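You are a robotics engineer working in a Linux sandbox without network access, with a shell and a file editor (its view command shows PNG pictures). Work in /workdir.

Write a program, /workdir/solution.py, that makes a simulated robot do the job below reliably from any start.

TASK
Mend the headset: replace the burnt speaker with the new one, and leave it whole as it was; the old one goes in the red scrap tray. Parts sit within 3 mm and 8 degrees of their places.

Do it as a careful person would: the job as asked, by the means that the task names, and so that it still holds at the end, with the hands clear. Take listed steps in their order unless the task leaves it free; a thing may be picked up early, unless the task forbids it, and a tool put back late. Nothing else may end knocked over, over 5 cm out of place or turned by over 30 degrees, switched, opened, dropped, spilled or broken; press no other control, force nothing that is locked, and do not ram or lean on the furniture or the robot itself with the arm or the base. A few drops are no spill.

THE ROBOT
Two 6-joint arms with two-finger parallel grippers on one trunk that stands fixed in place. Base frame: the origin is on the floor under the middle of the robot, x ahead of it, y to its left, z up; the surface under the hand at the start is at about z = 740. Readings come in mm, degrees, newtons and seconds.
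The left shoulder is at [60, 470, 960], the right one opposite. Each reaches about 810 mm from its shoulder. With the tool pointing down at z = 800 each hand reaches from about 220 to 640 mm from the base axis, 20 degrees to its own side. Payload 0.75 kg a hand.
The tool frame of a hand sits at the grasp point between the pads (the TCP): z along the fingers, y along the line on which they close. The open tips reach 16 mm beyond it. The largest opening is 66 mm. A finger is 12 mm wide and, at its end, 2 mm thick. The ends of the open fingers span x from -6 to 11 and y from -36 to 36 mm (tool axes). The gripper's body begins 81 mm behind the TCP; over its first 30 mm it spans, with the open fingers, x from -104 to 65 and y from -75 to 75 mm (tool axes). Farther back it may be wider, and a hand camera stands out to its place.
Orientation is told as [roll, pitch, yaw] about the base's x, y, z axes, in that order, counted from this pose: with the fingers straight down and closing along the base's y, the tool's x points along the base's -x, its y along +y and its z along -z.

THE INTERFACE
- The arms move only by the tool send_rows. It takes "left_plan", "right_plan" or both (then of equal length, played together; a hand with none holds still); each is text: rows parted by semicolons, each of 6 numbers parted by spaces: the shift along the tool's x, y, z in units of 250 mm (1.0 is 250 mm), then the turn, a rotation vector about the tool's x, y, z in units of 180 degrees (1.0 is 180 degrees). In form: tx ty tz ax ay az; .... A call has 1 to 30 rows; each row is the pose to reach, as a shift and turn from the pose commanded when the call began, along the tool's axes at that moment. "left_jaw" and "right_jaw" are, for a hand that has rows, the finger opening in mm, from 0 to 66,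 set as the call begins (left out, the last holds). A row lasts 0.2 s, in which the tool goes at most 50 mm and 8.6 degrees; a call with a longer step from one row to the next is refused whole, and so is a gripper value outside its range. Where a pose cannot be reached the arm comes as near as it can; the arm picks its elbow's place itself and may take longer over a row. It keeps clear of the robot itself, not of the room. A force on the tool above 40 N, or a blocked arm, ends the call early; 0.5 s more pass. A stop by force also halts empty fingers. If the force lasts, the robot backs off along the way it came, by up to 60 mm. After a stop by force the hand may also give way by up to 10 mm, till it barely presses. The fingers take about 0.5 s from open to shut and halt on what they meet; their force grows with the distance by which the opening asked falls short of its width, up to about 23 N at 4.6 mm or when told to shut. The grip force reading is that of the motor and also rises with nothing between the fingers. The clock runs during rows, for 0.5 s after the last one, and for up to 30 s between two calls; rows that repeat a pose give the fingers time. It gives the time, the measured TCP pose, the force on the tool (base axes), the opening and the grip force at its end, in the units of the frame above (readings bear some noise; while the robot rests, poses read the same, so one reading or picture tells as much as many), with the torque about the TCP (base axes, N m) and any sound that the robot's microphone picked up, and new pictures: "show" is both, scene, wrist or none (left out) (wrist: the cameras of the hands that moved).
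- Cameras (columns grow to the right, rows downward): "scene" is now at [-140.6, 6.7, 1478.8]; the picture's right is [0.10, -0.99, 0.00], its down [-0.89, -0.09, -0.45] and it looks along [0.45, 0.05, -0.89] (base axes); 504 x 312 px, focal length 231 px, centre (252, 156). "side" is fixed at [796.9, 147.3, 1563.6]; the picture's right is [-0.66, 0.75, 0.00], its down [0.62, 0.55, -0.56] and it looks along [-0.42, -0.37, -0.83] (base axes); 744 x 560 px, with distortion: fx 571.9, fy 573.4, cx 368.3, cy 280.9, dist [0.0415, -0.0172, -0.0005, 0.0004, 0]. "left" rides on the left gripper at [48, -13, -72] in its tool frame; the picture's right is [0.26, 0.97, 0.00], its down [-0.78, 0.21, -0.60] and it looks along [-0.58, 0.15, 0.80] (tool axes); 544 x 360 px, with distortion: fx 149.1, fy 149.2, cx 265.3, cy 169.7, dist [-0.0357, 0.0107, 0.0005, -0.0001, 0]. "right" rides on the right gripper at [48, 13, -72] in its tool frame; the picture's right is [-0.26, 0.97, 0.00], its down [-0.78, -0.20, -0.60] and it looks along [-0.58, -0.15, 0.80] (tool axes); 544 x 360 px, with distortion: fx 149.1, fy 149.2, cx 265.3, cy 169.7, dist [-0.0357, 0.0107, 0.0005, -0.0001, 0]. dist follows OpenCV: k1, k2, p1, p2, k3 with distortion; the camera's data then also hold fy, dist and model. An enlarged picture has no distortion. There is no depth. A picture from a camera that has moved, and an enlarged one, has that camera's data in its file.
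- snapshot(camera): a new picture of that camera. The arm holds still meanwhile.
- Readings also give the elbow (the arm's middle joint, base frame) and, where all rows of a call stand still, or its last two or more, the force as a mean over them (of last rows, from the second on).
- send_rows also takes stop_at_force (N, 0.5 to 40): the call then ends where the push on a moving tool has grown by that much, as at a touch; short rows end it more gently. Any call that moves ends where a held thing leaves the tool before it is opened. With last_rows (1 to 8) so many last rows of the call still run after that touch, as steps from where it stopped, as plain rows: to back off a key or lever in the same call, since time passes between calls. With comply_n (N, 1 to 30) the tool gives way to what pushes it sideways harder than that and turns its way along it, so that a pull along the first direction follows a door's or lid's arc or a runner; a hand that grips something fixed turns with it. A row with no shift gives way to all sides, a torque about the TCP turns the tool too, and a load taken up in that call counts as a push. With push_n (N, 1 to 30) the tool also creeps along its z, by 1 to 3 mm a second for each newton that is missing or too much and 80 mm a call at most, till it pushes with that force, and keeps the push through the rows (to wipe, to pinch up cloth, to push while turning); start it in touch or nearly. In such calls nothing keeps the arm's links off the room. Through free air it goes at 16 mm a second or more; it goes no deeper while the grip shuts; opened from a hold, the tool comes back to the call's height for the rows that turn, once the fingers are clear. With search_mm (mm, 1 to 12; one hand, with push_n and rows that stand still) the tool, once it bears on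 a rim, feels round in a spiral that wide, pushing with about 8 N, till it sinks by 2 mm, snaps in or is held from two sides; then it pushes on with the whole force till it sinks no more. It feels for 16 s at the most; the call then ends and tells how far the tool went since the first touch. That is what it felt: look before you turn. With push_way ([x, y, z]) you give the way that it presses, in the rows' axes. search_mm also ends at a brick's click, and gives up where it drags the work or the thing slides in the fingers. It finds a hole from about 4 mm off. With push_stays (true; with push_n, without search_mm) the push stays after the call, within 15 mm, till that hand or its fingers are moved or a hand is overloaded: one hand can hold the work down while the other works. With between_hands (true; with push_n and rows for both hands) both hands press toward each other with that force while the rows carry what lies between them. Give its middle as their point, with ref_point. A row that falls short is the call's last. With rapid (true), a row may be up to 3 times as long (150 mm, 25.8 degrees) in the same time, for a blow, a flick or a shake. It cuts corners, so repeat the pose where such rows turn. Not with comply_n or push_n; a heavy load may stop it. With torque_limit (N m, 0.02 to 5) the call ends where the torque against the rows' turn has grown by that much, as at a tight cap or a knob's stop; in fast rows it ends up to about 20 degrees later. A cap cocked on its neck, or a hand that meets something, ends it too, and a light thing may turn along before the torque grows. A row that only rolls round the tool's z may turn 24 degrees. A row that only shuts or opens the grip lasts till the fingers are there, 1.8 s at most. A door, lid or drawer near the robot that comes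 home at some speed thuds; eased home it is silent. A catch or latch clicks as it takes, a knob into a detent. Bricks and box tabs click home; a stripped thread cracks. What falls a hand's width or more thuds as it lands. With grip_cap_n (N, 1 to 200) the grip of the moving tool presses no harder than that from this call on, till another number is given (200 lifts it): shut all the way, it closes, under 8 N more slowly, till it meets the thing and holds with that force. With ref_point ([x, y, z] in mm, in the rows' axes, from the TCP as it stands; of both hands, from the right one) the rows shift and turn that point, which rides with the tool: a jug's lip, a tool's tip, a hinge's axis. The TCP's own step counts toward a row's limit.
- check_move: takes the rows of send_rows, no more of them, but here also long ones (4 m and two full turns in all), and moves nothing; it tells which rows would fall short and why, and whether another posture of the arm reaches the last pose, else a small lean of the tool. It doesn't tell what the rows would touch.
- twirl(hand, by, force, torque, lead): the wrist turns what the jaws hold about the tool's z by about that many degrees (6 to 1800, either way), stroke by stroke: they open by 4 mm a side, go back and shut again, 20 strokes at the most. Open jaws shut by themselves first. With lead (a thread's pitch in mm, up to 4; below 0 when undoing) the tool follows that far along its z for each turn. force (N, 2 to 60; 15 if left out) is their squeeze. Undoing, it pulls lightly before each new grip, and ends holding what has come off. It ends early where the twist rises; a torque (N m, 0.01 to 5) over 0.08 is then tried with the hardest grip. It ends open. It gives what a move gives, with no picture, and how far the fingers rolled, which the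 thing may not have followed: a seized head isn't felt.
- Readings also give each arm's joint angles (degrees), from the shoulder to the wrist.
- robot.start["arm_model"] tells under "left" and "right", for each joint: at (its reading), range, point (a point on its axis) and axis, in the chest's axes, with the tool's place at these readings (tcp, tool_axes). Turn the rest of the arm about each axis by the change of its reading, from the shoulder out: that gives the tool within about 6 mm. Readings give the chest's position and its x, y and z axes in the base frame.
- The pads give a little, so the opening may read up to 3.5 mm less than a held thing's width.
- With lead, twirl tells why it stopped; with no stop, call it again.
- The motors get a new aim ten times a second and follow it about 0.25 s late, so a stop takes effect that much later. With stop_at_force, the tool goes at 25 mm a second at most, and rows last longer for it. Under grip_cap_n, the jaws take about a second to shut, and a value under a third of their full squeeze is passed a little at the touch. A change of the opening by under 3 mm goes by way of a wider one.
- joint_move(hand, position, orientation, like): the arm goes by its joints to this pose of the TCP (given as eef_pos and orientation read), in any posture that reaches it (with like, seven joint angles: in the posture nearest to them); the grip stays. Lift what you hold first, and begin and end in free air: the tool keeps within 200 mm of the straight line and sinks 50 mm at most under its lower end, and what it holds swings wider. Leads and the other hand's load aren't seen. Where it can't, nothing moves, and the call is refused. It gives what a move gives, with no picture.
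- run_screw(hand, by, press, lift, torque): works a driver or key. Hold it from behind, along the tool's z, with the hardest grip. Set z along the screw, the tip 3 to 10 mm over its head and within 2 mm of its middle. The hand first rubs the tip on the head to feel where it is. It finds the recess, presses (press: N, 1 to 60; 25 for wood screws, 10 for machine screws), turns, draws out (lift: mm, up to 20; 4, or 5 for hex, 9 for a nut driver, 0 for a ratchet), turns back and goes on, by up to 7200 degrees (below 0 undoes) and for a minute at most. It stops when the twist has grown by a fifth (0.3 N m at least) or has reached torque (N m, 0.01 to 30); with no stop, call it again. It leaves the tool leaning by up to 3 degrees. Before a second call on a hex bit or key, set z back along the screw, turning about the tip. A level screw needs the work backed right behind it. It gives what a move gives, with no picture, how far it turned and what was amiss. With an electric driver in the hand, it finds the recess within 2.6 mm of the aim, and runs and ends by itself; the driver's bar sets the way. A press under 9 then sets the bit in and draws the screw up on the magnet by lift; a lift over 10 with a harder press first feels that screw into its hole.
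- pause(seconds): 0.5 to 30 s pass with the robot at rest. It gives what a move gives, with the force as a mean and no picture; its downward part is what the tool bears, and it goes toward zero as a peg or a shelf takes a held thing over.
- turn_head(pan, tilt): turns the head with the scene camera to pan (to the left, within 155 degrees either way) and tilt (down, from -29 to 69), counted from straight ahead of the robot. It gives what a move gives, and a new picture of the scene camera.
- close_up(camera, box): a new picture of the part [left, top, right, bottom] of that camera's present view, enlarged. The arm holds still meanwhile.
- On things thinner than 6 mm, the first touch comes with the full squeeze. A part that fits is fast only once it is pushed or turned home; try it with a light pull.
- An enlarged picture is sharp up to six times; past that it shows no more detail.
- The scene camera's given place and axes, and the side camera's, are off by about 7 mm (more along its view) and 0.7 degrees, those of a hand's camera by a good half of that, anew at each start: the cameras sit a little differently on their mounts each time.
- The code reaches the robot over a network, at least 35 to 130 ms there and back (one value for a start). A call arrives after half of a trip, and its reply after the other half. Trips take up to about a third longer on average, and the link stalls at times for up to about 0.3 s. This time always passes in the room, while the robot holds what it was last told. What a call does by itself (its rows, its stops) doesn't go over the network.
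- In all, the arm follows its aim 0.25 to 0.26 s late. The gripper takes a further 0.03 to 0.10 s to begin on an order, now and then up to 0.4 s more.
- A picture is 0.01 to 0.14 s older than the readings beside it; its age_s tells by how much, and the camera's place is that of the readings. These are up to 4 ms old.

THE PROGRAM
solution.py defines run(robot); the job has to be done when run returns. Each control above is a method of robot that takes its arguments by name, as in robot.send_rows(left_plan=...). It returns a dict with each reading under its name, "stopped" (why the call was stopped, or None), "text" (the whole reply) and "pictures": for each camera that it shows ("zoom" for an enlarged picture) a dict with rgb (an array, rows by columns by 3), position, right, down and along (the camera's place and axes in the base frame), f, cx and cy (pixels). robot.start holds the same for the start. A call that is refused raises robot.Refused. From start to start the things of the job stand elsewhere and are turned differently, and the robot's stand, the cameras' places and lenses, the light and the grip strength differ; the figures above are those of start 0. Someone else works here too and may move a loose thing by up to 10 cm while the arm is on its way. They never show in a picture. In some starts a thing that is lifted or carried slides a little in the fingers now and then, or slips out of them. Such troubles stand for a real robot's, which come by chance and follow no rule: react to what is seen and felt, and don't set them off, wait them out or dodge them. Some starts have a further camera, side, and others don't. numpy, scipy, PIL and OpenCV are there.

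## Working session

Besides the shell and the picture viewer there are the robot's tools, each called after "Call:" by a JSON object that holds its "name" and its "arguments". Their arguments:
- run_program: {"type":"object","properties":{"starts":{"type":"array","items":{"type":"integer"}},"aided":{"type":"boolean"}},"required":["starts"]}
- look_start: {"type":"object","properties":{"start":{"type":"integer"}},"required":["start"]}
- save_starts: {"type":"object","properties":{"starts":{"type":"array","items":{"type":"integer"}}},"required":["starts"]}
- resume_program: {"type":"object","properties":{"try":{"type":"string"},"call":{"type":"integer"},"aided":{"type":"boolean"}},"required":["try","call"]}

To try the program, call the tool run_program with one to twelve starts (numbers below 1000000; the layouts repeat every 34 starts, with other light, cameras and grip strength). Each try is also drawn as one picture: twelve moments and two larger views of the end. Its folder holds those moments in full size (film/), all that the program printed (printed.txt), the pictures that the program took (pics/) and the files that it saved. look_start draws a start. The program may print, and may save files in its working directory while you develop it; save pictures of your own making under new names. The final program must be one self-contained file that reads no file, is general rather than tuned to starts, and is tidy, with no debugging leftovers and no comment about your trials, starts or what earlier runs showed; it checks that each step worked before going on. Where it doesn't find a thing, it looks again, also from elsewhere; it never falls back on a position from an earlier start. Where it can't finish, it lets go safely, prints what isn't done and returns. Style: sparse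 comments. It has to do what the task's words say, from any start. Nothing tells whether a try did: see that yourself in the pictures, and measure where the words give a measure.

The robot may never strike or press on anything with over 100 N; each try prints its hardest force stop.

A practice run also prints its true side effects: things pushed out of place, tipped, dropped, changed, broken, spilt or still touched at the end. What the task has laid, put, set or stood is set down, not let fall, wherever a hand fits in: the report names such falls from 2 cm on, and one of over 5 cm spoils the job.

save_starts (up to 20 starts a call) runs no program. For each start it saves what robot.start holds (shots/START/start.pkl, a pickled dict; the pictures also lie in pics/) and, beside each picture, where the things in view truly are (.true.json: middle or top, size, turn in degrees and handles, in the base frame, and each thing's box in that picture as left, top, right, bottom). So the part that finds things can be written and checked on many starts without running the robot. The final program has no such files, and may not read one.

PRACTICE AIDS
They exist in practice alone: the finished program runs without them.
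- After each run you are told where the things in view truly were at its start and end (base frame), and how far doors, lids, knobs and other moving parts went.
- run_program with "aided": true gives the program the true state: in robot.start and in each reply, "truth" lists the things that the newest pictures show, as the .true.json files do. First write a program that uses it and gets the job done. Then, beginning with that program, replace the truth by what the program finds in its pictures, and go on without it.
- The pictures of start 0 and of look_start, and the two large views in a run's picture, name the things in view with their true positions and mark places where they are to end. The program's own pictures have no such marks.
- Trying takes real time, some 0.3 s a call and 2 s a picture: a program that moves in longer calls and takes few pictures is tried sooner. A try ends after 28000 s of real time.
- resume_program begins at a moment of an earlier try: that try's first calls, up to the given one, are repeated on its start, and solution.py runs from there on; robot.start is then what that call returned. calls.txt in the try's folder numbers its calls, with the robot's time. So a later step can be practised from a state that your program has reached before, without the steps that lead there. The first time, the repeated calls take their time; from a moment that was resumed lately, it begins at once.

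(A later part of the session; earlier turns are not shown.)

```bash
cd /workdir && cat src/e_plan.py; cat devrun.py stub.py lg.sh
```

```text
# ---------------------------------------------------------------- choosing a grip

class Part:
    """A part of the headset. Its pose is that of its middle, which seat counts from the cup's face.

    It goes in by depth. The fingers open to opening, and take it with their tips hold over its middle.
    """

    def __init__(self, name, shape, radius, height, seat, depth, width, opening, hold, snaps=False, spins=False, tone=0):
        self.name, self.shape, self.radius, self.height, self.seat, self.depth = name, shape, radius, height, seat, depth
        self.width, self.opening, self.hold = width, opening, hold
        self.snaps, self.spins, self.tone = snaps, spins, tone
        self.pose, self.where = Pose(UP * CUP_Z + seat, np.eye(3)), 'cup'

    def rim(self, pose=None, margin=0):
        p, R = pose or self.pose
        return np.concatenate([SPOKES[::6] * (self.radius + margin) + UP * s * self.height / 2
                               for s in (-1, 1)]) @ R.T + p

    def block(self):
        return [*self.pose.p[:2], self.radius, self.rim()[:, 2].max()]


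CUP_Z = 767.
YAWS = np.arange(0, 360, 10)
LEANS = np.arange(-24, 37, 4)
Grip = collections.namedtuple('Grip', 'cost hand held turn')


def hand_points(gap):
    points = [(65, y, -88) for y in (-30, 0, 30)] + [(-104, y, -97) for y in (-40, 0, 40)]
    points += [(x, y, -97) for x in (-30, 30) for y in (-75, 75)]
    for d in (0, 3, 6, 9, 14, 22, 32, 44, 56):
        section = [(4.9 + .2 * d, 0), (-4.9 - .36 * d, 0), (0, 0), (4.9 + .2 * d, 2 + .44 * d),
                   (-4.9 - .36 * d, 2 + .44 * d), (0, 2 + .44 * d)]
        points += [(x, s * (gap / 2 + y), -d) for x, y in section for s in (-1, 1)]
    return np.array(points, float)


def holds(part):
    """Ways to hold a level part: the fingertips' places and turns about its middle (kind by yaw), and their costs."""
    is_pin = part.shape is PIN
    sides = (-36, 36) if part.shape is PAD else (0,)
    p, R, cost = [], [], []
    for lean, side, ahead in itertools.product(LEANS, sides, (-3, -1.5, 0, 1.5, 3, 4.5) if is_pin else (0,)):
        sin, cos = np.sin(np.radians(lean)), np.cos(np.radians(lean))
        off_pad = abs(ahead * cos - 3 * sin) * is_pin
        if off_pad < 3.6:
            p.append(vec(ahead, side, part.hold + 3.5 * abs(sin) * (not is_pin)))
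            R.append(tool(0, lean))
            cost.append(((lean - (16 if is_pin else 4)) / 14) ** 2 + (off_pad / 1.8) ** 2)
    turns = np.array([rot([0, 0, yaw]) for yaw in YAWS])
    return np.einsum('yij,kj->kyi', turns, p), np.einsum('yij,kjl->kyil', turns, R), np.array(cost)[:, None]


def crowding(part, p, R, blocks):
    """The cost of how near the hand comes to other things in these poses."""
    points = np.concatenate([hand_points(part.opening), hand_points(part.width)[12:40]])
    P = (p[..., None, :] + points @ np.swapaxes(R, -1, -2)).astype(np.float32)
    low = (P[..., 2] - ground(P)).min(-1)
    clear = np.full(p.shape[:-1], 9.)
    for x, y, radius, top in blocks[np.linalg.norm(blocks[:, :2] - p[0, 0, :2], axis=1) < blocks[:, 2] + 170]:
        gap = np.maximum(np.hypot(P[..., 0] - x, P[..., 1] - y) - radius, 2 * (P[..., 2] - top))
        clear = np.minimum(clear, gap.min(-1))
    return ((4 - clear).clip(0) / 1.7) ** 2 + 30 * (1 - clear).clip(0) + 30 * (.3 - low).clip(0)


def strain(hand, p, R):
    """The cost of these poses to the arm: a long reach, or a wrist turned far from straight."""
    arm = p - R[..., 2] * WRIST - hand.shoulder()
    reach = np.linalg.norm(arm, axis=-1)
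    twist = np.degrees(np.arccos((unit(arm[..., :2]) * -unit(R[..., :2, 0])).sum(-1).clip(-1, 1)))
    return ((reach - 540).clip(0) / 18) ** 2 + 3 * (reach - 588).clip(0) + (twist / 90) ** 2 + (twist - 150).clip(0)


def efforts(hands, part, pose, blocks):
    """For each hand, the cost of each hold on the part in this pose."""
    p, R, cost = holds(part)
    tilt = level(pose.R)[0]
    p, R = p @ tilt.T + pose.p, tilt @ R
    slant = np.degrees(np.arccos(-R[..., 2, 2].clip(-1, 1)))
    cost = cost / 2 + crowding(part, p, R, blocks) + ((slant - 25).clip(0) / 8) ** 2 + (8 * R[..., 2, 1]) ** 2
    return np.array([cost + strain(hand, p, R) for hand in hands])


def choose(hands, part, goal, here, there):
    """The cheapest grip that suits both ends of a carry, and the turn about the vertical between them."""
    p, R, _ = holds(part)
    yaw = level(part.pose.R)[1]
    turns = wrap(YAWS) if part.spins else [wrap(level(goal.R)[1] - yaw)]
    total = np.stack([here + np.roll(there, -int(round(turn / 10)), -1) + abs(turn) / 120 for turn in turns], -1)
    for index in np.argsort(total, axis=None)[:60]:
        h, kind, k, t = np.unravel_index(index, total.shape)
        held = inverse(compose(Pose(np.zeros(3), rot([0, 0, -yaw])), Pose(p[kind, k], R[kind, k])))
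        end = Pose(goal.p, level(goal.R)[0] @ rot([0, 0, yaw + turns[t]]))
        if all(hands[h].solve(*compose(pose, inverse(held))) is not None for pose in (part.pose, end)):
            return Grip(total[h, kind, k, t], hands[h], held, turns[t])
    return Grip(np.inf, None, None, 0)
"""Instrumented run of src/* (logs to dev.txt, views to views.pkl)."""
from dev import *
import cv2,time,traceback,functools
STATE=dict(job=None,C=None,depth=0,n=0,t=0)
def truth(reply):
    if 'truth' in reply and STATE['C'] is not None:
        STATE['T']=[(t['name'],np.array(t['centre'])-STATE['C'],t.get('tilt'),t.get('yaw')) for t in reply['truth'] if 'centre' in t]
KEY={'ear pad':'ear pad','dust screen':'screen','pin':'pin','plate':'plate','gasket':'gasket','burnt speaker':'burnt','new speaker':'new speaker'}
def tstr(part):
    c=[t for t in STATE.get('T',()) if KEY[part.name] in t[0]]
    if not c: return ''
    t=min(c,key=lambda t:S.norm(t[1]-part.pose.p)); return ' TRUE %s t%s y%s'%(F(t[1],0),t[2],t[3])
def L(*a): log('%6.1f'%STATE['t']+' '*STATE['depth'],*a)
class Robot:
    def __init__(s,r): s.r=r; s.Refused=r.Refused; s.start=r.start
    def __getattr__(s,n):
        f=getattr(s.r,n)
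        def g(**k):
            STATE['n']+=1
            try: r=f(**k)
            except s.Refused as e: L('REFUSED',n,e); raise
            STATE['t']=r.get('time',STATE['t'])
            if n in('snapshot','close_up','turn_head'): truth(r)
            extra=' | '.join(l for l in r['text'].split('\n') if l.startswith('heard'))
            if r.get('stopped') or extra: L('!!',r.get('stopped') or '',extra)
            return r
        return g
def store(tag,view,h=None):
    v=S.copy.copy(view); v.rgb=cv2.imencode('.jpg',np.round(v.rgb/v.gain).clip(0,255).astype(np.uint8),[1,95,cv2.IMWRITE_JPEG_SAMPLING_FACTOR,cv2.IMWRITE_JPEG_SAMPLING_FACTOR_444])[1]
    v.free=np.packbits(v.free>.5,axis=1); v.packed=True; v.blurred={}
    d=dict(tag=tag,view=v,truth=STATE.get('T'),fits=[],time=STATE['t'])
    if h is not None: d.update(pose=h.pose(),q=h.q.copy(),gap=h.gap,side=h.side,error=h.error.copy(),mount=h.mount)
    flush(); STATE['pending']=d; STATE['k']=STATE.get('k',-1)+1; STATE['view']=view
def flush():
    d=STATE.pop('pending',None)
    if d:
        with open('views.pkl','ab') as f: pickle.dump(d,f)
def wrapm(cls,name,after=None,before=None):
    f=getattr(cls,name)
    @functools.wraps(f)
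    def g(self,*a,**k):
        if before: before(self,*a,**k); STATE['depth']+=1
        try: r=f(self,*a,**k)
        except Exception as e:
            if before: L('raised',type(e).__name__,e)
            raise
        finally:
            if before: STATE['depth']-=1
        if after: after(self,r,*a,**k)
        return r
    setattr(cls,name,g)
def shape_name(sh):
    for n in('PAD','PAD_ON_CUP','SCREEN','GASKET','SPEAKER','PIN','HELD_PIN','PLATE','CUP','RACK_TOP'):
        full=getattr(S,n)
        for i,pc in enumerate(full):
            if pc is sh[0]: return n+('' if len(sh)==len(full) else '[%d:%d]'%(i,i+len(sh)))
def instrument():
    H,J=S.Hand,S.Job
    wrapm(H,'go',lambda h,r,p,R,force=None,straight=False:L(h.side[0],'go',F(p),'miss',F(r),'' if force is None else 'f%.1f'%force,'F%s'%F(h.reply[h.side+'_contact_force'],0) if force else ''))
    dr=H.drive; go=H.go
    def drive(h,c):
        q0,c0,t0=h.q.copy(),h.command.copy(),STATE['t']; dr(h,c)
        with open('moves.pkl','ab') as f: pickle.dump(dict(side=h.side,q0=q0,c0=c0,c=c,q=h.q.copy(),t0=t0,t=STATE['t'],go=STATE.get('go'),sag=h.sag,J=h.chain(h.q)[2],F=h.reply[h.side+'_contact_force'],gap=h.gap),f)
    def go2(h,p,R,force=None,straight=False):
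        STATE['go']=(h.solve(p,R),force,straight); return go(h,p,R,force,straight)
    H.drive=drive; H.go=go2
    gl=H.glide
    def glide(h,step):
        p=h.pose(h.landed).p; STATE['go']=(h.q,'glide',0); gl(h,step); L(h.side[0],'glide',F(step),'miss',F(h.pose().p-p-step),'at',F(h.pose().p))
    H.glide=glide
    wrapm(J,'hole_filled',lambda j,r,*a:L('hole filled',r))
    wrapm(J,'feel_tip',lambda j,r,*a:L('feel tip -> held',F(j.held.p)))
    wrapm(H,'grip',lambda h,r,gap,*a:L('grip',gap,'->',h.gap))
    wrapm(H,'calibrate',lambda h,r:L('calib',r,F(h.mount[0])))
    def lk(h,v): store('look',v,h); L('look #%d'%STATE['k'],'%.2f'%h.agree,'jump',F(h.pose().p-STATE['p0']))
    f=H.look
    def look(h,*a): STATE['p0']=h.pose().p; v=f(h,*a); lk(h,v); return v
    H.look=look
    wrapm(H,'zoom',lambda h,v,P:(store('zoom',v,h),L('zoom #%d'%STATE['k'],'call',STATE['n'])))
    wrapm(J,'head_zoom',lambda j,v,P:(store('head',v),L('headzoom #%d'%STATE['k'])))
    fit=S.fit; search=S.search
    def fit2(shape,view,pose,doubt,front=(),**k):
        r=fit(shape,view,pose,doubt,front,**k)
        if not STATE.get('quiet'):
            v=STATE['view']; T=S.compose(S.Pose(v.p,v.R),S.inverse(S.Pose(view.p,view.R))); P=S.compose(T,r[0])
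            L('  fit',shape_name(shape),PS(P),'d',F(r[0].p-pose.p),'q%.2f'%r[1])
            if 'pending' in STATE: STATE['pending']['fits'].append((shape_name(shape),P,r[1],S.compose(T,pose)))
        return r
    def search2(*a):
        STATE['quiet']=1; r=search(*a); STATE['quiet']=0; L('  search',' '.join('%s%.2f'%(F(p.p,0),q) for p,q in sorted(r,key=lambda r:-r[1])[:4])); return r
    S.fit=fit2; S.search=search2
    ft=S.find_tray
    def ft2(*a):
        r=ft(*a); L('  tray',r[0] is not None and F(r[0]),'%.2f'%r[1],[F(t[1],0) for t in STATE.get('T',()) if 'tray' in t[0]]); return r
    S.find_tray=ft2
    def planned(j,g,part,goal):
        if g.hand:
            p,R=S.compose(part.pose,S.inverse(g.held)); L('plan',g.hand.side,'cost %.1f yaw %.0f lean %.0f turn %.0f'%(g.cost,S.bearing(-R[:,0]),np.degrees(np.arcsin(-R[2,0])),g.turn),'off',F(p-part.pose.p),'goal',F(goal.p))
    wrapm(J,'plan',planned)
    for n in('pick','locate','press'): wrapm(J,n,before=lambda j,*a,n=n:L(n.upper(),[x.name for x in a if isinstance(x,S.Part)]))
    wrapm(J,'let_go',before=lambda j:L('LET GO'))
    wrapm(J,'carry',before=lambda j,p,*a:L('=== CARRY',p.name,'call',STATE['n']))
    for n in('set_down','insert','close_in'): wrapm(J,n,before=lambda j,*a,n=n:L(n.upper()))
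    wrapm(J,'work',lambda j,r,*a:L('work ->',r),lambda j,h,pose,way,lim:L('work',way,lim))
    wrapm(J,'lower',lambda j,r,*a:L('lowered, short %.1f'%r))
    wrapm(J,'measure',lambda j,r,h,p,*a:L('measure',r,PS(p.pose)+tstr(p)))
    wrapm(J,'see_held',lambda j,r,h,v:L('held',F(j.held.p),PS(j.holding.pose)+tstr(j.holding)))
    wrapm(J,'seated',lambda j,r,h,p:L('SEATED',r,PS(p.pose)+tstr(p),'cup',PS(j.cup)))
def main(robot,body=None):
    for t in robot.start.get('truth',()):
        if t['name']=='black ear pad' and STATE['C'] is None: STATE['C']=np.array(t['centre'])*[1,1,0]
    instrument(); t0=time.time()
    try: (body or S.run)(Robot(robot))
    except Exception: log(traceback.format_exc()); print(traceback.format_exc()[-600:])
    flush(); log('END real %.0f s, calls %d'%(time.time()-t0,STATE['n']))
import sys; sys.path.insert(0,'/workdir')
import devrun
def run(robot): devrun.main(robot)
#!/bin/bash
# lg.sh RUN [from] [to] : short log
sed -n "${2:-1},${3:-99999}p" runs/$1*/dev.txt | grep -n -E "CARRY|!!|raised|SEATED|held|plan|lowered|measure|feel|work ->|PRESS|LOCATE|REFUSED|END|hole" | cut -c1-150
```

```bash
cd /workdir && cat src/f_job.py
```

```text
# ---------------------------------------------------------------- the job

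# How far (mm and degrees) a known thing may seem off after a long move, and after a short one.
WIDE, NARROW = vec(3, 3, 3, 2, 2, 2.5), vec(.8, .8, .8, .5, .5, .6)
STAND_OFF = 20.


class Lost(Exception):
    """The part is not in the fingers, or not where it was thought to be."""


class Job:
    def __init__(self, robot):
        self.robot = robot
        self.hands = [Hand(robot, side) for side in ('left', 'right')]
        self.cup, self.rack = Pose(UP * CUP_Z, np.eye(3)), Pose(RACK, np.eye(3))
        self.pad = Part('ear pad', PAD, 44, 26, 13 * UP, 13, 16, 32, 2, snaps=True, tone=-1)
        self.screen = Part('dust screen', SCREEN, 27.5, 7, 10 * UP, 6, 55, 66, -1.8, snaps=True)
        self.pins = [Part('pin', PIN, 4.5, 19, corner + 2.5 * UP, 9.7, 9, 18, 3.7, snaps=True, spins=True)
                     for corner in CORNERS]
        self.plate = Part('plate', PLATE, 39, 12, 6 * UP, 10.5, 51, 62, 0)
        self.gasket = Part('gasket', GASKET, 23, 7, 7 * UP, 4.5, 46, 57, -1.5)
        self.old = Part('burnt speaker', SPEAKER, 20, 14, UP, 6, 40, 51, 1.2, spins=True, tone=-1)
        self.new = Part('new speaker', SPEAKER, 20, 14, UP, 6, 40, 51, 1.2, spins=True, tone=1)
        self.new.where = 'unknown'
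        self.parts = [self.pad, self.screen, *self.pins, self.plate, self.gasket, self.old, self.new]
        self.head = self.head_turn = self.tray = self.holding = self.held = self.gripped = None
        self.slots = {}

    # ------------------------------------------------------------ what is where

    def seat(self, part):
        return shifted(self.cup, part.seat)

    def slot(self, pin):
        return shifted(self.rack, RACK_HOLES[self.slots[pin]] - .5 * UP)

    def things(self, but=None):
        blocks = [(*self.cup.p[:2], 41.5, self.cup.p[2])]
        if self.tray is not None:
            blocks += [(*(self.tray + 50 * u)[:2], 9, self.tray[2] + 16) for u in SPOKES[::3]]
        for part in self.parts:
            if part is self.plate and part is not but:
                x, y, _, top = part.block()
                blocks += [(x, y, 25.5, top), (x, y, 39, top - 9.5)]
            elif part is not but and part.where != 'unknown':
                blocks.append(part.block())
        return np.r_[HEADSET, blocks]

    def blocks(self, but=None):
        return np.r_[self.things(but), RACK_BLOCKS]

    def look(self, hand):
        return hand.look(self.things(self.holding), self.holding and self.holding.rim(self.held))

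    def set_cup(self, pose):
        self.cup = pose
        for part in self.parts:
            if part.where == 'cup':
                part.pose = self.seat(part)

    def see_cup(self, view, doubt, front=()):
        """Measure the cup by its face, or by the plate on it."""
        front = list(front)
        for part in self.parts:
            if part.where == 'cup' and part is not self.plate:
                front.append((part.shape[:2] if part in self.pins else part.shape, part.pose))
            elif part.where == 'cup':
                pose, share = fit(PLATE, view, part.pose, doubt, front)
                pose = shifted(pose, -part.seat)
                break
        else:
            pose, share = fit(CUP, view, self.cup, doubt, front)
        if share > .5:
            self.set_cup(pose)
        return share > .5

    def see_rack(self, view, doubt, front=()):
        pins = [pin for pin in self.pins if pin.where == 'rack']
        front = list(front) + [(PIN[:2], pin.pose) for pin in pins]
        pose, share = fit(RACK_TOP, view, self.rack, doubt * vec(.7, .7, .7, .5, .5, .4), front)
        if share > .5:
            self.rack = pose
            for pin in pins:
                pin.pose = self.slot(pin)
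        return share > .5

    def hole_filled(self, view, pin):
        middle = self.slot(pin).p
        hole, around = (np.median(sample(view.rgb[..., 0], view.project(middle + SPOKES * r))) for r in (1, 3.9))
        return hole > .65 * around

    def rests(self, part, P):
        """The ways in which a part may lie about there: on the cup, against it or beside it."""
        away = (P - self.cup.p) * (1, 1, 0)
        top = max([other.block()[3] for other in self.parts if other.where == 'cup'] + [self.cup.p[2]])
        if norm(away) < 45:
            for sunk in (0, 8):
                yield Pose(vec(P[0], P[1], top + part.height / 2 - sunk), np.eye(3))
        if 35 < norm(away) < 45 + part.radius:
            yield Pose(vec(P[0], P[1], (top + BOARD_Z + part.height) / 2), rot(np.cross(UP, unit(away)) * 22))
        if norm(away) > 25 + part.radius:
            yield from resting(P, part.height)

    def plausible(self, part, view, pose):
        """Whether that is no other thing: it stands free, and is as light or as dark as the part."""
        others = np.array([HEADSET[1]] + [other.block() for other in self.parts if other is not part and (
            other.where in ('loose', 'rack') or other.where == 'cup' and other.shape is part.shape)])
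        free = np.linalg.norm(others[:, :2] - pose.p[:2], axis=1) > .6 * (others[:, 2] + part.radius)
        top = sample(view.rgb, view.project(SPOKES * part.radius * .72 @ pose.R.T + shifted(pose, UP * 6).p))
        return free.all() and part.tone * (np.median(top[:, 0]) - 125) >= 0

    def identify(self, part, view, near):
        """Fit a loose part whose tilt and turn are not well known."""
        yaw = level(near.R)[1]
        guesses = [near] + [Pose(p, R @ rot([0, 0, yaw])) for p, R in self.rests(part, near.p)]
        doubt = vec(4, 4, 3, 8, 8, .1)
        if part is self.plate:
            guesses = [Pose(p, R @ rot([0, 0, turn])) for turn in (0, -60, 60) for p, R in guesses]
            doubt[5] = 15
        best, good = (None, 0), .55 if part is self.pad else .75
        for guess in guesses:
            pose, share = fit(part.shape, view, guess, doubt)
            if share > best[1] and self.plausible(part, view, pose):
                best = pose, share
            if best[1] > good + .08:
                break
        if best[1] > .72 * good:
            part.pose, part.where = best[0], 'loose'
        return best[1] > .72 * good

    def hunt(self, part, view, zoom, middle, half):
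        """Search a view for the part, and check the likeliest places in enlarged pictures."""
        poses = [pose for cell in grid(half, (40, 40)) for pose in self.rests(part, np.r_[cell + middle[:2], 0])]
        found = [(pose, share) for pose, share in search(part.shape, view, poses)
                 if share > .35 and self.plausible(part, view, pose)]
        tried = []
        for pose, _ in sorted(found, key=lambda result: -result[1]):
            if len(tried) < 3 and all(norm(pose.p - p) > 15 for p in tried):
                tried.append(pose.p)
                pose = Pose(pose.p, pose.R @ rot([0, 0, level(part.pose.R)[1]]))
                if self.identify(part, zoom(part.rim(pose, 10)), pose):
                    return True
        return False

    def head_zoom(self, P):
        view = View(self.robot.close_up(camera='scene', box=self.head.box(P))['pictures']['zoom'], self.head.gain)
        return view.at(self.head.p, self.head_turn @ view.R)

    def overviews(self):
        """Pictures of the whole workplace with a way to enlarge them: from the head, then from the hands."""
        self.withdraw()
        for y in (-200, 110):
            yield self.head_zoom(vec(-25, y, BOARD_Z) + SPOKES * (160, 200, 0)), self.head_zoom
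        for hand, y in zip(self.hands[::-1] * 2, (-270, 190, -100, 30)):
            self.travel(hand, self.station(hand, vec(-20, y, 0)))
            yield self.look(hand), hand.zoom

    def locate(self, part, hand=None):
        part.where = 'unknown'
        if hand:
            view = self.look(hand)
            near = Pose(next(self.rests(part, part.pose.p)).p, rot([0, 0, level(part.pose.R)[1]]))
            if (self.identify(part, hand.zoom(part.rim(near, 20)), near)
                    or self.hunt(part, view, hand.zoom, near.p, (120, 120))):
                return
        for view, zoom in self.overviews():
            if self.hunt(part, view, zoom, vec(-30, -40, 0), (160, 360)):
                return
        raise Trouble('the %s is nowhere to be seen' % part.name)

    def locate_tray(self):
        for view, _ in self.overviews():
            tray, _ = find_tray(view, (0, -40), (200, 400))
            if tray is not None:
                self.tray = tray
                return
        raise Trouble('the scrap tray is nowhere to be seen')

    def survey(self):
        self.withdraw()
        for pan, tilt in ((0, 60), (0, 50), (15, 55), (-15, 55), (0, 40)):
            view = View(self.robot.turn_head(pan=pan, tilt=tilt)['pictures']['scene'])
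            found = find_board(view)
            if found:
                break
        else:
            raise Trouble('the board with the headset is nowhere to be seen')
        board, self.head = found
        self.head_turn = self.head.R @ view.R.T
        for hand in self.hands:
            hand.board = board
        self.locate_tray()
        self.locate(self.new)

    # ------------------------------------------------------------ moving about

    def station(self, hand, P, z=860):
        """A pose high over this place."""
        arm = (P - hand.shoulder()) * (1, 1, 0)
        return Pose((hand.shoulder() + unit(arm) * min(norm(arm), 1400 - z)) * (1, 1, 0) + z * UP, tool(bearing(arm)))

    def withdraw(self, but=None):
        for hand, side in zip(self.hands, (1, -1)):
            if hand.out and hand is not but:
                p, R = hand.pose()
                if p[2] < 850:
                    hand.go(vec(p[0], p[1], 850), R, straight=True)
                hand.go(*compose(inverse(hand.board), Pose(vec(300, side * 430, 930), tool(-15 * side))))
                hand.out = False

    def enter(self, hand, P):
        """Bring a hand from its rest to the board, and let it learn where it is."""
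        self.withdraw(but=hand)
        hand.out = True
        for x, y in ((0, 0), (-50, 0), (30, 60), (30, -60)):
            if not hand.known:
                hand.go(*self.station(hand, vec(x, y, 0), 920))
                if hand.calibrate():
                    self.look(hand)
        if not hand.known:
            raise Trouble('the %s hand does not see the board' % hand.side)
        hand.go(*self.station(hand, P))
        self.look(hand)

    def check_hold(self, hand):
        part = self.holding
        if part:
            part.pose = compose(hand.pose(), self.held)
            if hand.gap < .5 * part.width:
                raise Lost

    def travel(self, hand, pose):
        """Go there over whatever lies between, no higher than need be."""
        if not hand.out:
            self.enter(hand, pose.p)
        start, q = hand.pose(), hand.solve(*pose)
        if q is None:
            raise Trouble('the %s arm cannot reach %s' % (hand.side, pose.p.round()))
        if norm((pose.p - start.p)[:2]) > 10 or norm(rotvec(pose.R @ start.R.T)) > 12:
            count = int(max(norm(pose.p - start.p) / 160, abs(q - hand.q).max() / 70)) + 1
            path = [hand.pose(hand.q + (q - hand.q) * t) for t in np.linspace(0, 1, 6 * count + 1)]
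            points = hand_points(hand.gap)
            if self.holding:
                points = np.r_[points, self.holding.rim(self.held)]
            P = np.concatenate([points @ R.T + p * (1, 1, 0) for p, R in path])
            blocks = self.blocks(self.holding)
            near = np.linalg.norm(P[:, None, :2] - blocks[:, :2], axis=-1) < blocks[:, 2] + 10
            z = (np.where(near, blocks[:, 3], BOARD_Z + 19).max(1) - P[:, 2]).max() + 13
            if start.p[2] < z - 3:
                hand.go(vec(*start.p[:2], z), start.R, straight=True)
                self.check_hold(hand)
            for p, R in path[6::6]:
                hand.go(vec(*p[:2], max(z, pose.p[2], min(p[2], z + 25))), R)
                self.check_hold(hand)
        if norm(hand.pose().p - pose.p) > 3:
            hand.go(*pose)
            self.check_hold(hand)

    def stand_off(self, hand, pose):
        self.travel(hand, Pose(pose.p + STAND_OFF * hand.slant(pose.p), pose.R))

    def close_in(self, hand, target, within, judge=lambda: None):
        """Come down on the target from the stand-off, again and again till it is met; judge measures on the way."""
        def miss():
            (p, R), now = target(), hand.pose(hand.landed)
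            lead = shifted(self.held, -UP * self.holding.height / 2).p if self.holding else 0 * UP
            return p + (R - now.R) @ lead - now.p, norm(rotvec(R @ now.R.T))
        slant = hand.slant(target().p)
        for attempt in range(4):
            step, turn = miss()
            if norm((step + STAND_OFF * slant) * (1, 1, .5)) > 2 or turn > 1:
                hand.go(target().p + STAND_OFF * slant, target().R)
            hand.go(target().p + 11 * slant, target().R)
            judge()
            if miss()[1] > 2.5 and attempt < 2:
                continue
            for height in (5, 0):
                hand.glide(miss()[0] + height * slant)
            judge()
            if norm(miss()[0][:2]) < within * (1 + attempt / 4):
                break
        self.check_hold(hand)

    def lower(self, hand, z, step=4):
        """Go on straight down to that height; gives by how much something held the hand up."""
        due = hand.pose(hand.landed).p[2]
        for height in np.linspace(due, z, int(max(due - z, 0) / step) + 2)[1:]:
            hand.glide(UP * (height - due))
            due = height
            if hand.pose().p[2] - due > 2.2:
                break
        self.check_hold(hand)
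        return hand.pose().p[2] - z

    def rise(self, hand, heights):
        p, R = hand.pose()
        for height in heights:
            hand.go(p + height * UP, R, straight=True)
            self.check_hold(hand)

    def work(self, hand, pose, way, limit):
        """Pull (way 1) or push (-1) toward the pose, ever harder, till it is reached or a catch gives."""
        force = 1.
        while force < limit:
            z = hand.pose().p[2]
            if ('pop' if way > 0 else 'snap') in hand.heard or (z - pose.p[2]) * way > -.5:
                break
            miss = hand.go(vec(*pose.p[:2], z + 1.8 * way), pose.R, force=-way * force)
            force = max(0, force - way * miss[2])
            self.check_hold(hand)
        hand.go(vec(*pose.p[:2], hand.pose().p[2]), pose.R, force=0)
        return force < limit or ('pop' if way > 0 else 'snap') in hand.heard

    # ------------------------------------------------------------ taking and putting

    def plan(self, part, goal):
        blocks = self.blocks(part)
        return choose(self.hands, part, goal, *(efforts(self.hands, part, pose, blocks) for pose in (part.pose, goal)))

    def measure(self, hand, part, doubt=WIDE):
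        """Fit the part where it should be, in a close picture."""
< truncated lines 325-334 >
...    self.set_cup(Pose(shifted(pose, -part.seat).p, self.cup.R))
            return share > .45
        seen = self.see_cup(view, doubt)
        if part is self.plate:
            return seen
        if part in self.pins:
            pose, share = fit(PIN[1:2], view, part.pose, (.6, .6, .4, 1, 1, .1))
        else:
            pose, share = fit(part.shape, view, part.pose, (2, 2, 2, 1.5, 1.5, .1))
        if share > .4:
            part.pose = Pose(pose.p, part.pose.R)
        return share > .4 and (seen or part not in self.pins)

    def pick(self, part, goal):
        """Take the part with a grip that suits its goal, and draw it clear; gives the hand and the goal, turned."""
        def over():
            p, R = compose(part.pose, inverse(grip.held))
            return Pose(vec(p[0], p[1], part.block()[3] + 3.5), R)
        for _ in range(5):
            grip, before = self.plan(part, goal), part.pose
            hand = grip.hand
            if hand is None or grip.cost > 150:
                raise Trouble('no hand gets at the %s' % part.name)
            self.stand_off(hand, over())
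            if abs(hand.gap - part.opening) > 2:
                hand.grip(part.opening)
            self.look(hand)
            if not self.measure(hand, part):
                raise Lost
            if norm(part.pose.p - before.p) < 9 and norm(rotvec(part.pose.R @ before.R.T)) < 7:
                break
        if part in self.pins:
            self.close_in(hand, over, .8, lambda: self.measure(hand, part, NARROW))
        else:
            self.close_in(hand, over, 1.2)
        # The pad is held best with the inner finger down on the screen.
        deeper = 3 * (part is self.pad and norm((part.pose.p - self.cup.p)[:2]) < 10)
        if self.lower(hand, compose(part.pose, inverse(grip.held)).p[2] - deeper) > 2.5 + deeper:
            raise Lost
        hand.heard = ''
        hand.grip(0, 25 if part.snaps else 15, 7)
        if not part.width - 4 < hand.gap < part.width + 3:
            raise Lost
        self.holding, loose = part, part.where == 'loose'
        self.held = self.gripped = compose(inverse(hand.pose()), part.pose)
        if part.snaps and norm(part.pose.p - self.seat(part).p) < 7:
            p, R = hand.pose()
            if not self.work(hand, Pose(p + 20 * UP, R), 1, 20):
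                hand.go(p + UP, R, straight=True)
                raise Lost
            heights = [5]
        else:
            heights = [8] if loose else [4, 9, 15]
        part.where = 'hand'
        self.rise(hand, heights)
        return hand, Pose(goal.p, level(goal.R)[0] @ rot([0, 0, level(before.R)[1] + grip.turn]))

    def release(self, hand, part):
        self.holding = None
        hand.grip(part.opening - 3)
        self.rise(hand, [5, part.height / 2 - part.hold + 14])

    def see_held(self, hand, view):
        """Measure how the part sits in the fingers."""
        part, local = self.holding, view.within(hand.pose())
        if part in self.pins:
            # A pin slides along its axis and swivels about the grip; its size tells too little of its distance.
            local.free = np.ones_like(local.free)
            for hull in FINGER:
                local.cover(on_finger(hull, np.sign(local.p[1]), hand.gap), 1)
            p, R = shifted(self.gripped, PIN_GRIP * UP)
            x = unit(np.cross((0, 1, 0), R[:, 2]))
            grip = Pose(p * (1, 0, 1), np.c_[x, (0, 1, 0), np.cross(x, (0, 1, 0))])
            held, share = fit(HELD_PIN, local.within(grip), HERE, (.15, .4, 2, 1, 12, .1), grain=(1, 1, .7, 90, 3, 90))
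            held = shifted(compose(grip, held), -PIN_GRIP * UP)
            held = Pose(held.p, swing(R[:, 2], held.R[:, 2]) @ R)
        else:
            turn = 1.5 if part is self.plate else .1
            held, share = fit(part.shape, local, self.held, (1.5, 1, 1.5, 2, 3, turn))
            if share < (.55 if part is self.pad else .75):
                held, share = max((held, share), fit(part.shape, local, self.held, (4, 2, 4, 4, 10, 3 * turn)),
                                  key=lambda result: result[1])
        if share > .4:
            self.held = held
        self.check_hold(hand)

    def aim(self, hand, goal):
        """The pose of the hand that puts the held part on the goal, upright as far as the arm can."""
        part = self.holding
        R = goal.R if part is self.plate else swing(part.pose.R[:, 2], goal.R[:, 2]) @ part.pose.R
        foot = UP * part.height / 2
        for share in (1, .7, .4, 0):
            turned = rot(share * rotvec(R @ part.pose.R.T)) @ part.pose.R
            pose = compose(Pose(goal.p + (turned - R) @ foot, turned), inverse(self.held))
            if hand.solve(pose.p + (STAND_OFF + part.depth) * hand.slant(pose.p), pose.R) is not None:
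                break
        return pose

    def set_down(self, hand, goal):
        part = self.holding
        self.travel(hand, compose(Pose(goal.p + 20 * UP, goal.R), inverse(self.held)))
        self.look(hand)
        self.see_held(hand, hand.zoom(part.rim(margin=8)))
        p, R = self.aim(hand, goal)
        for height in (17, 10):
            hand.go(p + height * hand.slant(p), R)
        hand.glide(p + 5 * UP - hand.pose().p)
        self.lower(hand, p[2] - 7)
        part.pose, part.where = Pose(part.pose.p, goal.R), 'loose'
        self.release(hand, part)
        if not self.measure(hand, part):
            raise Lost

    def insert(self, hand, goal, where):
        """Put the held part into the cup or the rack, and let go; tells whether it snapped in."""
        part, is_pin = self.holding, self.holding in self.pins
        goal_of, see = (self.slot, self.see_rack) if where == 'rack' else (self.seat, self.see_cup)
        catch = part.snaps and where == 'cup'
        clear = UP * (part.depth + 3)

        def judge(doubt=NARROW):
            """See the part and its goal in one picture."""
            self.check_hold(hand)
            around = part.rim(goal_of(part), 21 if is_pin else max(48 - part.radius, 4))
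            view = hand.zoom(np.r_[part.rim(margin=4), around])
            self.see_held(hand, view)
            see(view, doubt, [(part.shape, part.pose)])
            return view

        def over():
            p, R = self.aim(hand, goal_of(part))
            return Pose(p + clear, R)

        self.stand_off(hand, compose(Pose(goal.p + clear, goal.R), inverse(self.held)))
        for attempt in range(7 if is_pin else 3):
            if attempt:
                self.rise(hand, [part.depth, part.depth + STAND_OFF])
            self.look(hand)
            judge(WIDE)
            self.close_in(hand, over, .6 if is_pin else .9, judge)
            hand.heard = ''
            home = Pose(vec(*hand.pose(hand.landed).p[:2], (over().p - clear)[2]), hand.pose().R)
            if self.lower(hand, home.p[2] - 1, 3) > 2:
                self.work(hand, home, -1, 4.5)
            if 'snap' in hand.heard or part is self.pad:
                break
            view = judge()
            proud = (part.pose.p - goal_of(part).p)[2]
            if proud < (part.depth - 2 if catch else 4 if is_pin else 2.5):
                if catch:
                    self.work(hand, Pose(home.p - 4 * UP, home.R), -1, 15)
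                break
            if is_pin:
                self.feel_tip(hand, view, goal_of(part))
        else:
            if is_pin:
                raise Trouble('the pin does not go into the %s' % where)
        part.where, part.pose = where, goal_of(part)
        self.release(hand, part)
        return 'snap' in hand.heard

    def feel_tip(self, hand, view, goal):
        """A pin that has missed its hole stands on the face beside it: that tells its distance from the camera."""
        tip = shifted(self.holding.pose, -9.5 * UP).p
        step = (tip - view.p) * (goal.p[2] + .5 - tip[2]) / (tip[2] - view.p[2])
        if norm(step) < 7 and norm((tip + step - goal.p)[:2]) > 1.2:
            step = hand.pose().R.T @ step
            self.held, self.gripped = (Pose(p + step, R) for p, R in (self.held, self.gripped))

    def press(self, hand, part):
        """Press a part home with the fingertips."""
        R = hand.pose().R
        p = shifted(self.seat(part), UP * part.height / 2).p - R @ vec(4.5 * np.sign(-R[2, 0]), 0, 0)
        over = Pose(p + 9 * UP, R)
        self.stand_off(hand, over)
        hand.grip({self.pad: 66, self.screen: 30}.get(part, 0))
        self.close_in(hand, lambda: over, .8)
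        hand.heard = ''
        self.lower(hand, p[2])
        self.work(hand, Pose(p - 4 * UP, R), -1, 24)
        self.rise(hand, [6, 18])
        hand.grip(part.opening)
        return 'snap' in hand.heard

    def seated(self, hand, part):
        """Whether a close picture shows the part in its place; if not, it counts as loose."""
        view = hand.zoom(part.rim(margin=26 if part in self.pins else max(48 - part.radius, 12)))
        part.where = 'loose'
        shape = PIN[:2] if part in self.pins else PAD_ON_CUP if part is self.pad else part.shape
        part.pose, share = fit(shape, view, part.pose, (1.5, 1.5, 2.5, 4, 4, 3 if part is self.plate else .1))
        if part is not self.pad:
            self.see_cup(view, 2 * NARROW, [(shape, part.pose)])
        p, R = compose(inverse(self.seat(part)), part.pose)
        if (share > .4 and norm(p[:2]) < 2.2 and p[2] < 2.5 and angle_between(R[:, 2], UP) < 3 + 4 * part.snaps
                and (part is not self.plate or abs(wrap(level(R)[1], 90)) < 1.8)):
            part.where = 'cup'
        return part.where == 'cup'

    # ------------------------------------------------------------ the steps

    def carry(self, part, goal_of, finish):
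        """Take a part and finish with it, finding it again wherever it gets lost."""
        for _ in range(7):
            try:
                if finish(*self.pick(part, goal_of())):
                    return
            except Lost:
                self.holding = None
                hand = next(hand for hand in self.hands if hand.out)
                if hand.gap < part.opening - 4:
                    hand.grip(part.opening)
                p, R = hand.pose()
                hand.go(vec(p[0], p[1], max(p[2], 835)), R, straight=True)
                hand.grip(66)
                if part.where in ('cup', 'rack'):
                    part.pose = self.seat(part) if part.where == 'cup' else self.slot(part)
                    self.look(hand)
                else:
                    self.locate(part, hand)
        raise Trouble('the %s does not stay in the fingers or in its place' % part.name)

    def parking(self, part):
        """A free place on the board that one hand reaches well from where the part is."""
        spots = grid((BOARD_SIZE / 2 - part.radius - 8) // 10 * 10, (10, 10)) + BOARD_MIDDLE[:2]
        blocks = np.r_[self.blocks(part), [(0, 0, 50, 0), (*LABEL[:2], 25, 0), (*RACK[:2] - (0, 40), 40, 0),
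                                           (*RACK[:2] + (0, 40), 40, 0), (*self.tray[:2], 62, 0)]]
        room = (np.linalg.norm(spots[:, None] - blocks[:, :2], axis=-1) - blocks[:, 2]).min(1) - part.radius
        far = [[(np.linalg.norm(P - hand.shoulder()[:2], axis=-1) - 530).clip(0) / 30 for P in (part.pose.p[:2], spots)]
               for hand in self.hands]
        cost = np.min([a ** 2 + b ** 2 for a, b in far], 0) + np.linalg.norm(spots, axis=1) / 60
        best = spots[(cost + ((24 - room).clip(0) / 3) ** 2).argmin()]
        return Pose(vec(*best, BOARD_Z + part.height / 2), rot([0, 0, level(part.pose.R)[1]]))

    def lay_aside(self, part):
        def finish(hand, goal):
            self.set_down(hand, goal)
            return True
        self.carry(part, lambda: self.parking(part), finish)

    def rack_pins(self):
        costs = np.zeros((4, 4))
        for k, pin in enumerate(self.pins):
            blocks = self.blocks(pin)
            here = efforts(self.hands, pin, pin.pose, blocks)
            for hole in range(4):
                self.slots[pin] = hole
                there = efforts(self.hands, pin, self.slot(pin), blocks)
                costs[k, hole] = (here.min(-1) + there.min(-1)).min()
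        order = min(itertools.permutations(range(4)), key=lambda holes: (costs[range(4), holes] ** 2).sum())
        self.slots = dict(zip(self.pins, order))
        for pin in self.pins:
            def finish(hand, goal):
                self.insert(hand, goal, 'rack')
                if not self.measure(hand, pin):
                    pin.where = 'loose'
                    raise Lost
                return True
            self.carry(pin, lambda: self.slot(pin), finish)

    def scrap(self, part):
        def goal_of():
            return Pose(self.tray + UP * part.height / 2, np.eye(3))

        def finish(hand, goal):
            for _ in range(3):
                self.travel(hand, compose(Pose(goal_of().p + 35 * UP, goal.R), inverse(self.held)))
                tray, _ = find_tray(self.look(hand), self.tray[:2], (130, 130))
                if tray is None:
                    raise Trouble('the scrap tray is gone')
                moved_by, self.tray = norm(tray - self.tray), tray
                if moved_by < 12:
                    break
            self.set_down(hand, Pose(goal_of().p, goal.R))
            return norm((part.pose.p - self.tray)[:2]) < 28
        self.carry(part, goal_of, finish)

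    def put_back(self, part):
        def finish(hand, goal):
            snapped = self.insert(hand, goal, 'cup') or part.snaps and self.press(hand, part)
            if snapped:
                return True
            return self.seated(hand, part)
        self.carry(part, lambda: self.seat(part), finish)

    def steps(self):
        yield 'find the headset, the tray and the new speaker', self.survey
        for part in (self.pad, self.screen):
            yield 'take off the ' + part.name, lambda part=part: self.lay_aside(part)
        yield 'pull the pins', self.rack_pins
        for part in (self.plate, self.gasket):
            yield 'take off the ' + part.name, lambda part=part: self.lay_aside(part)
        yield 'put the burnt speaker in the tray', lambda: self.scrap(self.old)
        for part in (self.new, self.gasket, self.plate, *self.pins, self.screen, self.pad):
            yield 'fit the ' + part.name, lambda part=part: self.put_back(part)

    def let_go(self):
        hand = next((hand for hand in self.hands if hand.out), None)
        try:
            if self.holding:
                self.rise(hand, [10])
                self.set_down(hand, self.parking(self.holding))
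        except (Lost, Trouble):
            hand.grip(60)
        self.withdraw()


def run(robot):
    job = Job(robot)
    steps = list(job.steps())
    try:
        while steps:
            steps[0][1]()
            steps.pop(0)
    except Trouble as trouble:
        print('Stopped: %s. Not done: %s.' % (trouble, '; '.join(name for name, _ in steps)))
    job.let_go()
```

Call:
{"name": "run_program", "arguments": {"starts": [2,5,8], "aided": true}}

```text
start 2: the program ran to its end; ended at 100 s after 112 calls; force stops 0; side effects: none; picture: runs/043_start2/film.png
truly, at the start (base frame, mm): new speaker middle [324.0, -85.0, 758.0], turned -99.0 degrees; red dust screen middle [423.0, 20.0, 777.0], turned -90.0 degrees; black ear pad middle [423.0, 20.0, 780.0], turned -90.0 degrees; scrap top [312.0, -232.0, 755.0], turned -158.0 degrees; red scrap tray middle [312.0, -232.0, 760.0], turned -158.0 degrees; black headset middle [482.0, -49.0, 772.0], turned -90.0 degrees; blue project board middle [452.0, 2.0, 765.0], turned -90.0 degrees
truly, at the end (base frame, mm): new speaker middle [324.0, -85.0, 758.0], turned -99.0 degrees; blue speaker plate middle [423.0, 20.0, 773.0], turned -90.0 degrees; white pin middle [399.0, -3.0, 769.0], turned -90.0 degrees; red dust screen middle [423.0, 20.0, 777.0], turned -90.0 degrees; black ear pad middle [423.0, 20.0, 780.0], turned -90.0 degrees; scrap top [312.0, -232.0, 755.0], turned -158.0 degrees; red scrap tray middle [312.0, -232.0, 760.0], turned -158.0 degrees; blue t-shirt middle [619.0, 464.0, 773.0]; green t-shirt middle [619.0, -472.0, 773.0]; cream basket middle [632.0, 470.0, 770.0], turned -90.0 degrees; yellow basket middle [632.0, -466.0, 770.0], turned -90.0 degrees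; black headset middle [482.0, -49.0, 772.0], turned -90.0 degrees
Stopped: the ear pad does not stay in the fingers or in its place. Not done: take off the ear pad; take off the dust screen; pull the pins; take off the plate; take off the gasket; put the burnt speaker in the tray; fit the new speaker; fit the gasket; fit the plate; fit the pin; fit the pin; fit the pin; fit the pin; fit the dust screen; fit the ear pad.

start 5: the program ran to its end; ended at 836 s after 874 calls; force stops 0; side effects: none; picture: runs/043_start5/film.png
truly, at the start (base frame, mm): new speaker middle [393.0, -309.0, 749.0], turned 56.0 degrees; red dust screen middle [423.0, 20.0, 777.0], turned -90.0 degrees; black ear pad middle [423.0, 20.0, 780.0], turned -90.0 degrees; scrap top [487.0, -238.0, 755.0], turned -90.0 degrees; blue project board middle [452.0, 2.0, 765.0], turned -90.0 degrees; black headset middle [482.0, -49.0, 772.0], turned -90.0 degrees; red scrap tray middle [487.0, -238.0, 760.0], turned -90.0 degrees; headset leaflet middle [734.0, -15.0, 873.0], turned -92.0 degrees
truly, at the end (base frame, mm): new speaker middle [424.0, 22.0, 770.0], turned -170.0 degrees; orange gasket middle [424.0, 22.0, 775.0], turned -92.0 degrees; blue speaker plate middle [425.0, 22.0, 775.0], turned -91.0 degrees; white pin middle [557.0, 157.0, 762.0], turned -80.0 degrees; white pin middle [439.0, 21.0, 785.0], turned 33.0 degrees; white pin middle [557.0, 77.0, 762.0], turned -73.0 degrees; white pin middle [557.0, 197.0, 762.0], turned -112.0 degrees; red dust screen middle [462.0, 124.0, 755.0], turned -91.0 degrees; black ear pad middle [362.0, 122.0, 764.0], turned -92.0 degrees; burnt speaker middle [489.0, -235.0, 762.0], turned -92.0 degrees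; scrap top [487.0, -238.0, 755.0], turned -90.0 degrees; red scrap tray middle [487.0, -238.0, 760.0], turned -90.0 degrees; green t-shirt middle [620.0, -472.0, 773.0]; blue t-shirt middle [619.0, 464.0, 773.0]; yellow basket middle [632.0, -466.0, 770.0], turned -90.0 degrees; cream basket middle [632.0, 470.0, 770.0], turned -90.0 degrees
Stopped: the left arm cannot reach [ 23.  -2. 820.]. Not done: fit the pin; fit the pin; fit the pin; fit the pin; fit the dust screen; fit the ear pad.

start 8: the program ran to its end; ended at 223 s after 248 calls; force stops 0; side effects: none; picture: runs/043_start8/film.png
truly, at the start (base frame, mm): new speaker middle [289.0, -124.0, 758.0], turned 32.0 degrees; red dust screen middle [373.0, -30.0, 777.0], turned -90.0 degrees; black ear pad middle [373.0, -30.0, 780.0], turned -90.0 degrees; scrap top [437.0, -288.0, 755.0], turned -90.0 degrees; blue project board middle [402.0, -48.0, 765.0], turned -90.0 degrees; black headset middle [432.0, -99.0, 772.0], turned -90.0 degrees; red scrap tray middle [437.0, -288.0, 760.0], turned -90.0 degrees; headset leaflet middle [683.0, 35.0, 873.0], turned -94.0 degrees
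truly, at the end (base frame, mm): new speaker middle [289.0, -124.0, 758.0], turned 32.0 degrees; orange gasket middle [373.0, -30.0, 774.0], turned -90.0 degrees; blue speaker plate middle [373.0, -31.0, 773.0], turned -90.0 degrees; white pin middle [396.0, -54.0, 769.0], turned -90.0 degrees; white pin middle [396.0, -7.0, 769.0], turned -90.0 degrees; white pin middle [349.0, -7.0, 769.0], turned -90.0 degrees; white pin middle [349.0, -54.0, 769.0], turned -90.0 degrees; red dust screen middle [452.0, -97.0, 755.0], turned -89.0 degrees; black ear pad middle [312.0, -265.0, 764.0], turned -91.0 degrees; burnt speaker middle [373.0, -30.0, 768.0], turned -90.0 degrees; scrap top [437.0, -288.0, 755.0], turned -90.0 degrees; red scrap tray middle [437.0, -288.0, 760.0], turned -90.0 degrees; blue t-shirt middle [569.0, 414.0, 773.0]; green t-shirt middle [569.0, -522.0, 773.0]; yellow basket middle [582.0, -516.0, 770.0], turned -90.0 degrees; cream basket middle [582.0, 420.0, 770.0], turned -90.0 degrees
Stopped: the pin does not stay in the fingers or in its place. Not done: pull the pins; take off the plate; take off the gasket; put the burnt speaker in the tray; fit the new speaker; fit the gasket; fit the plate; fit the pin; fit the pin; fit the pin; fit the pin; fit the dust screen; fit the ear pad.
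```

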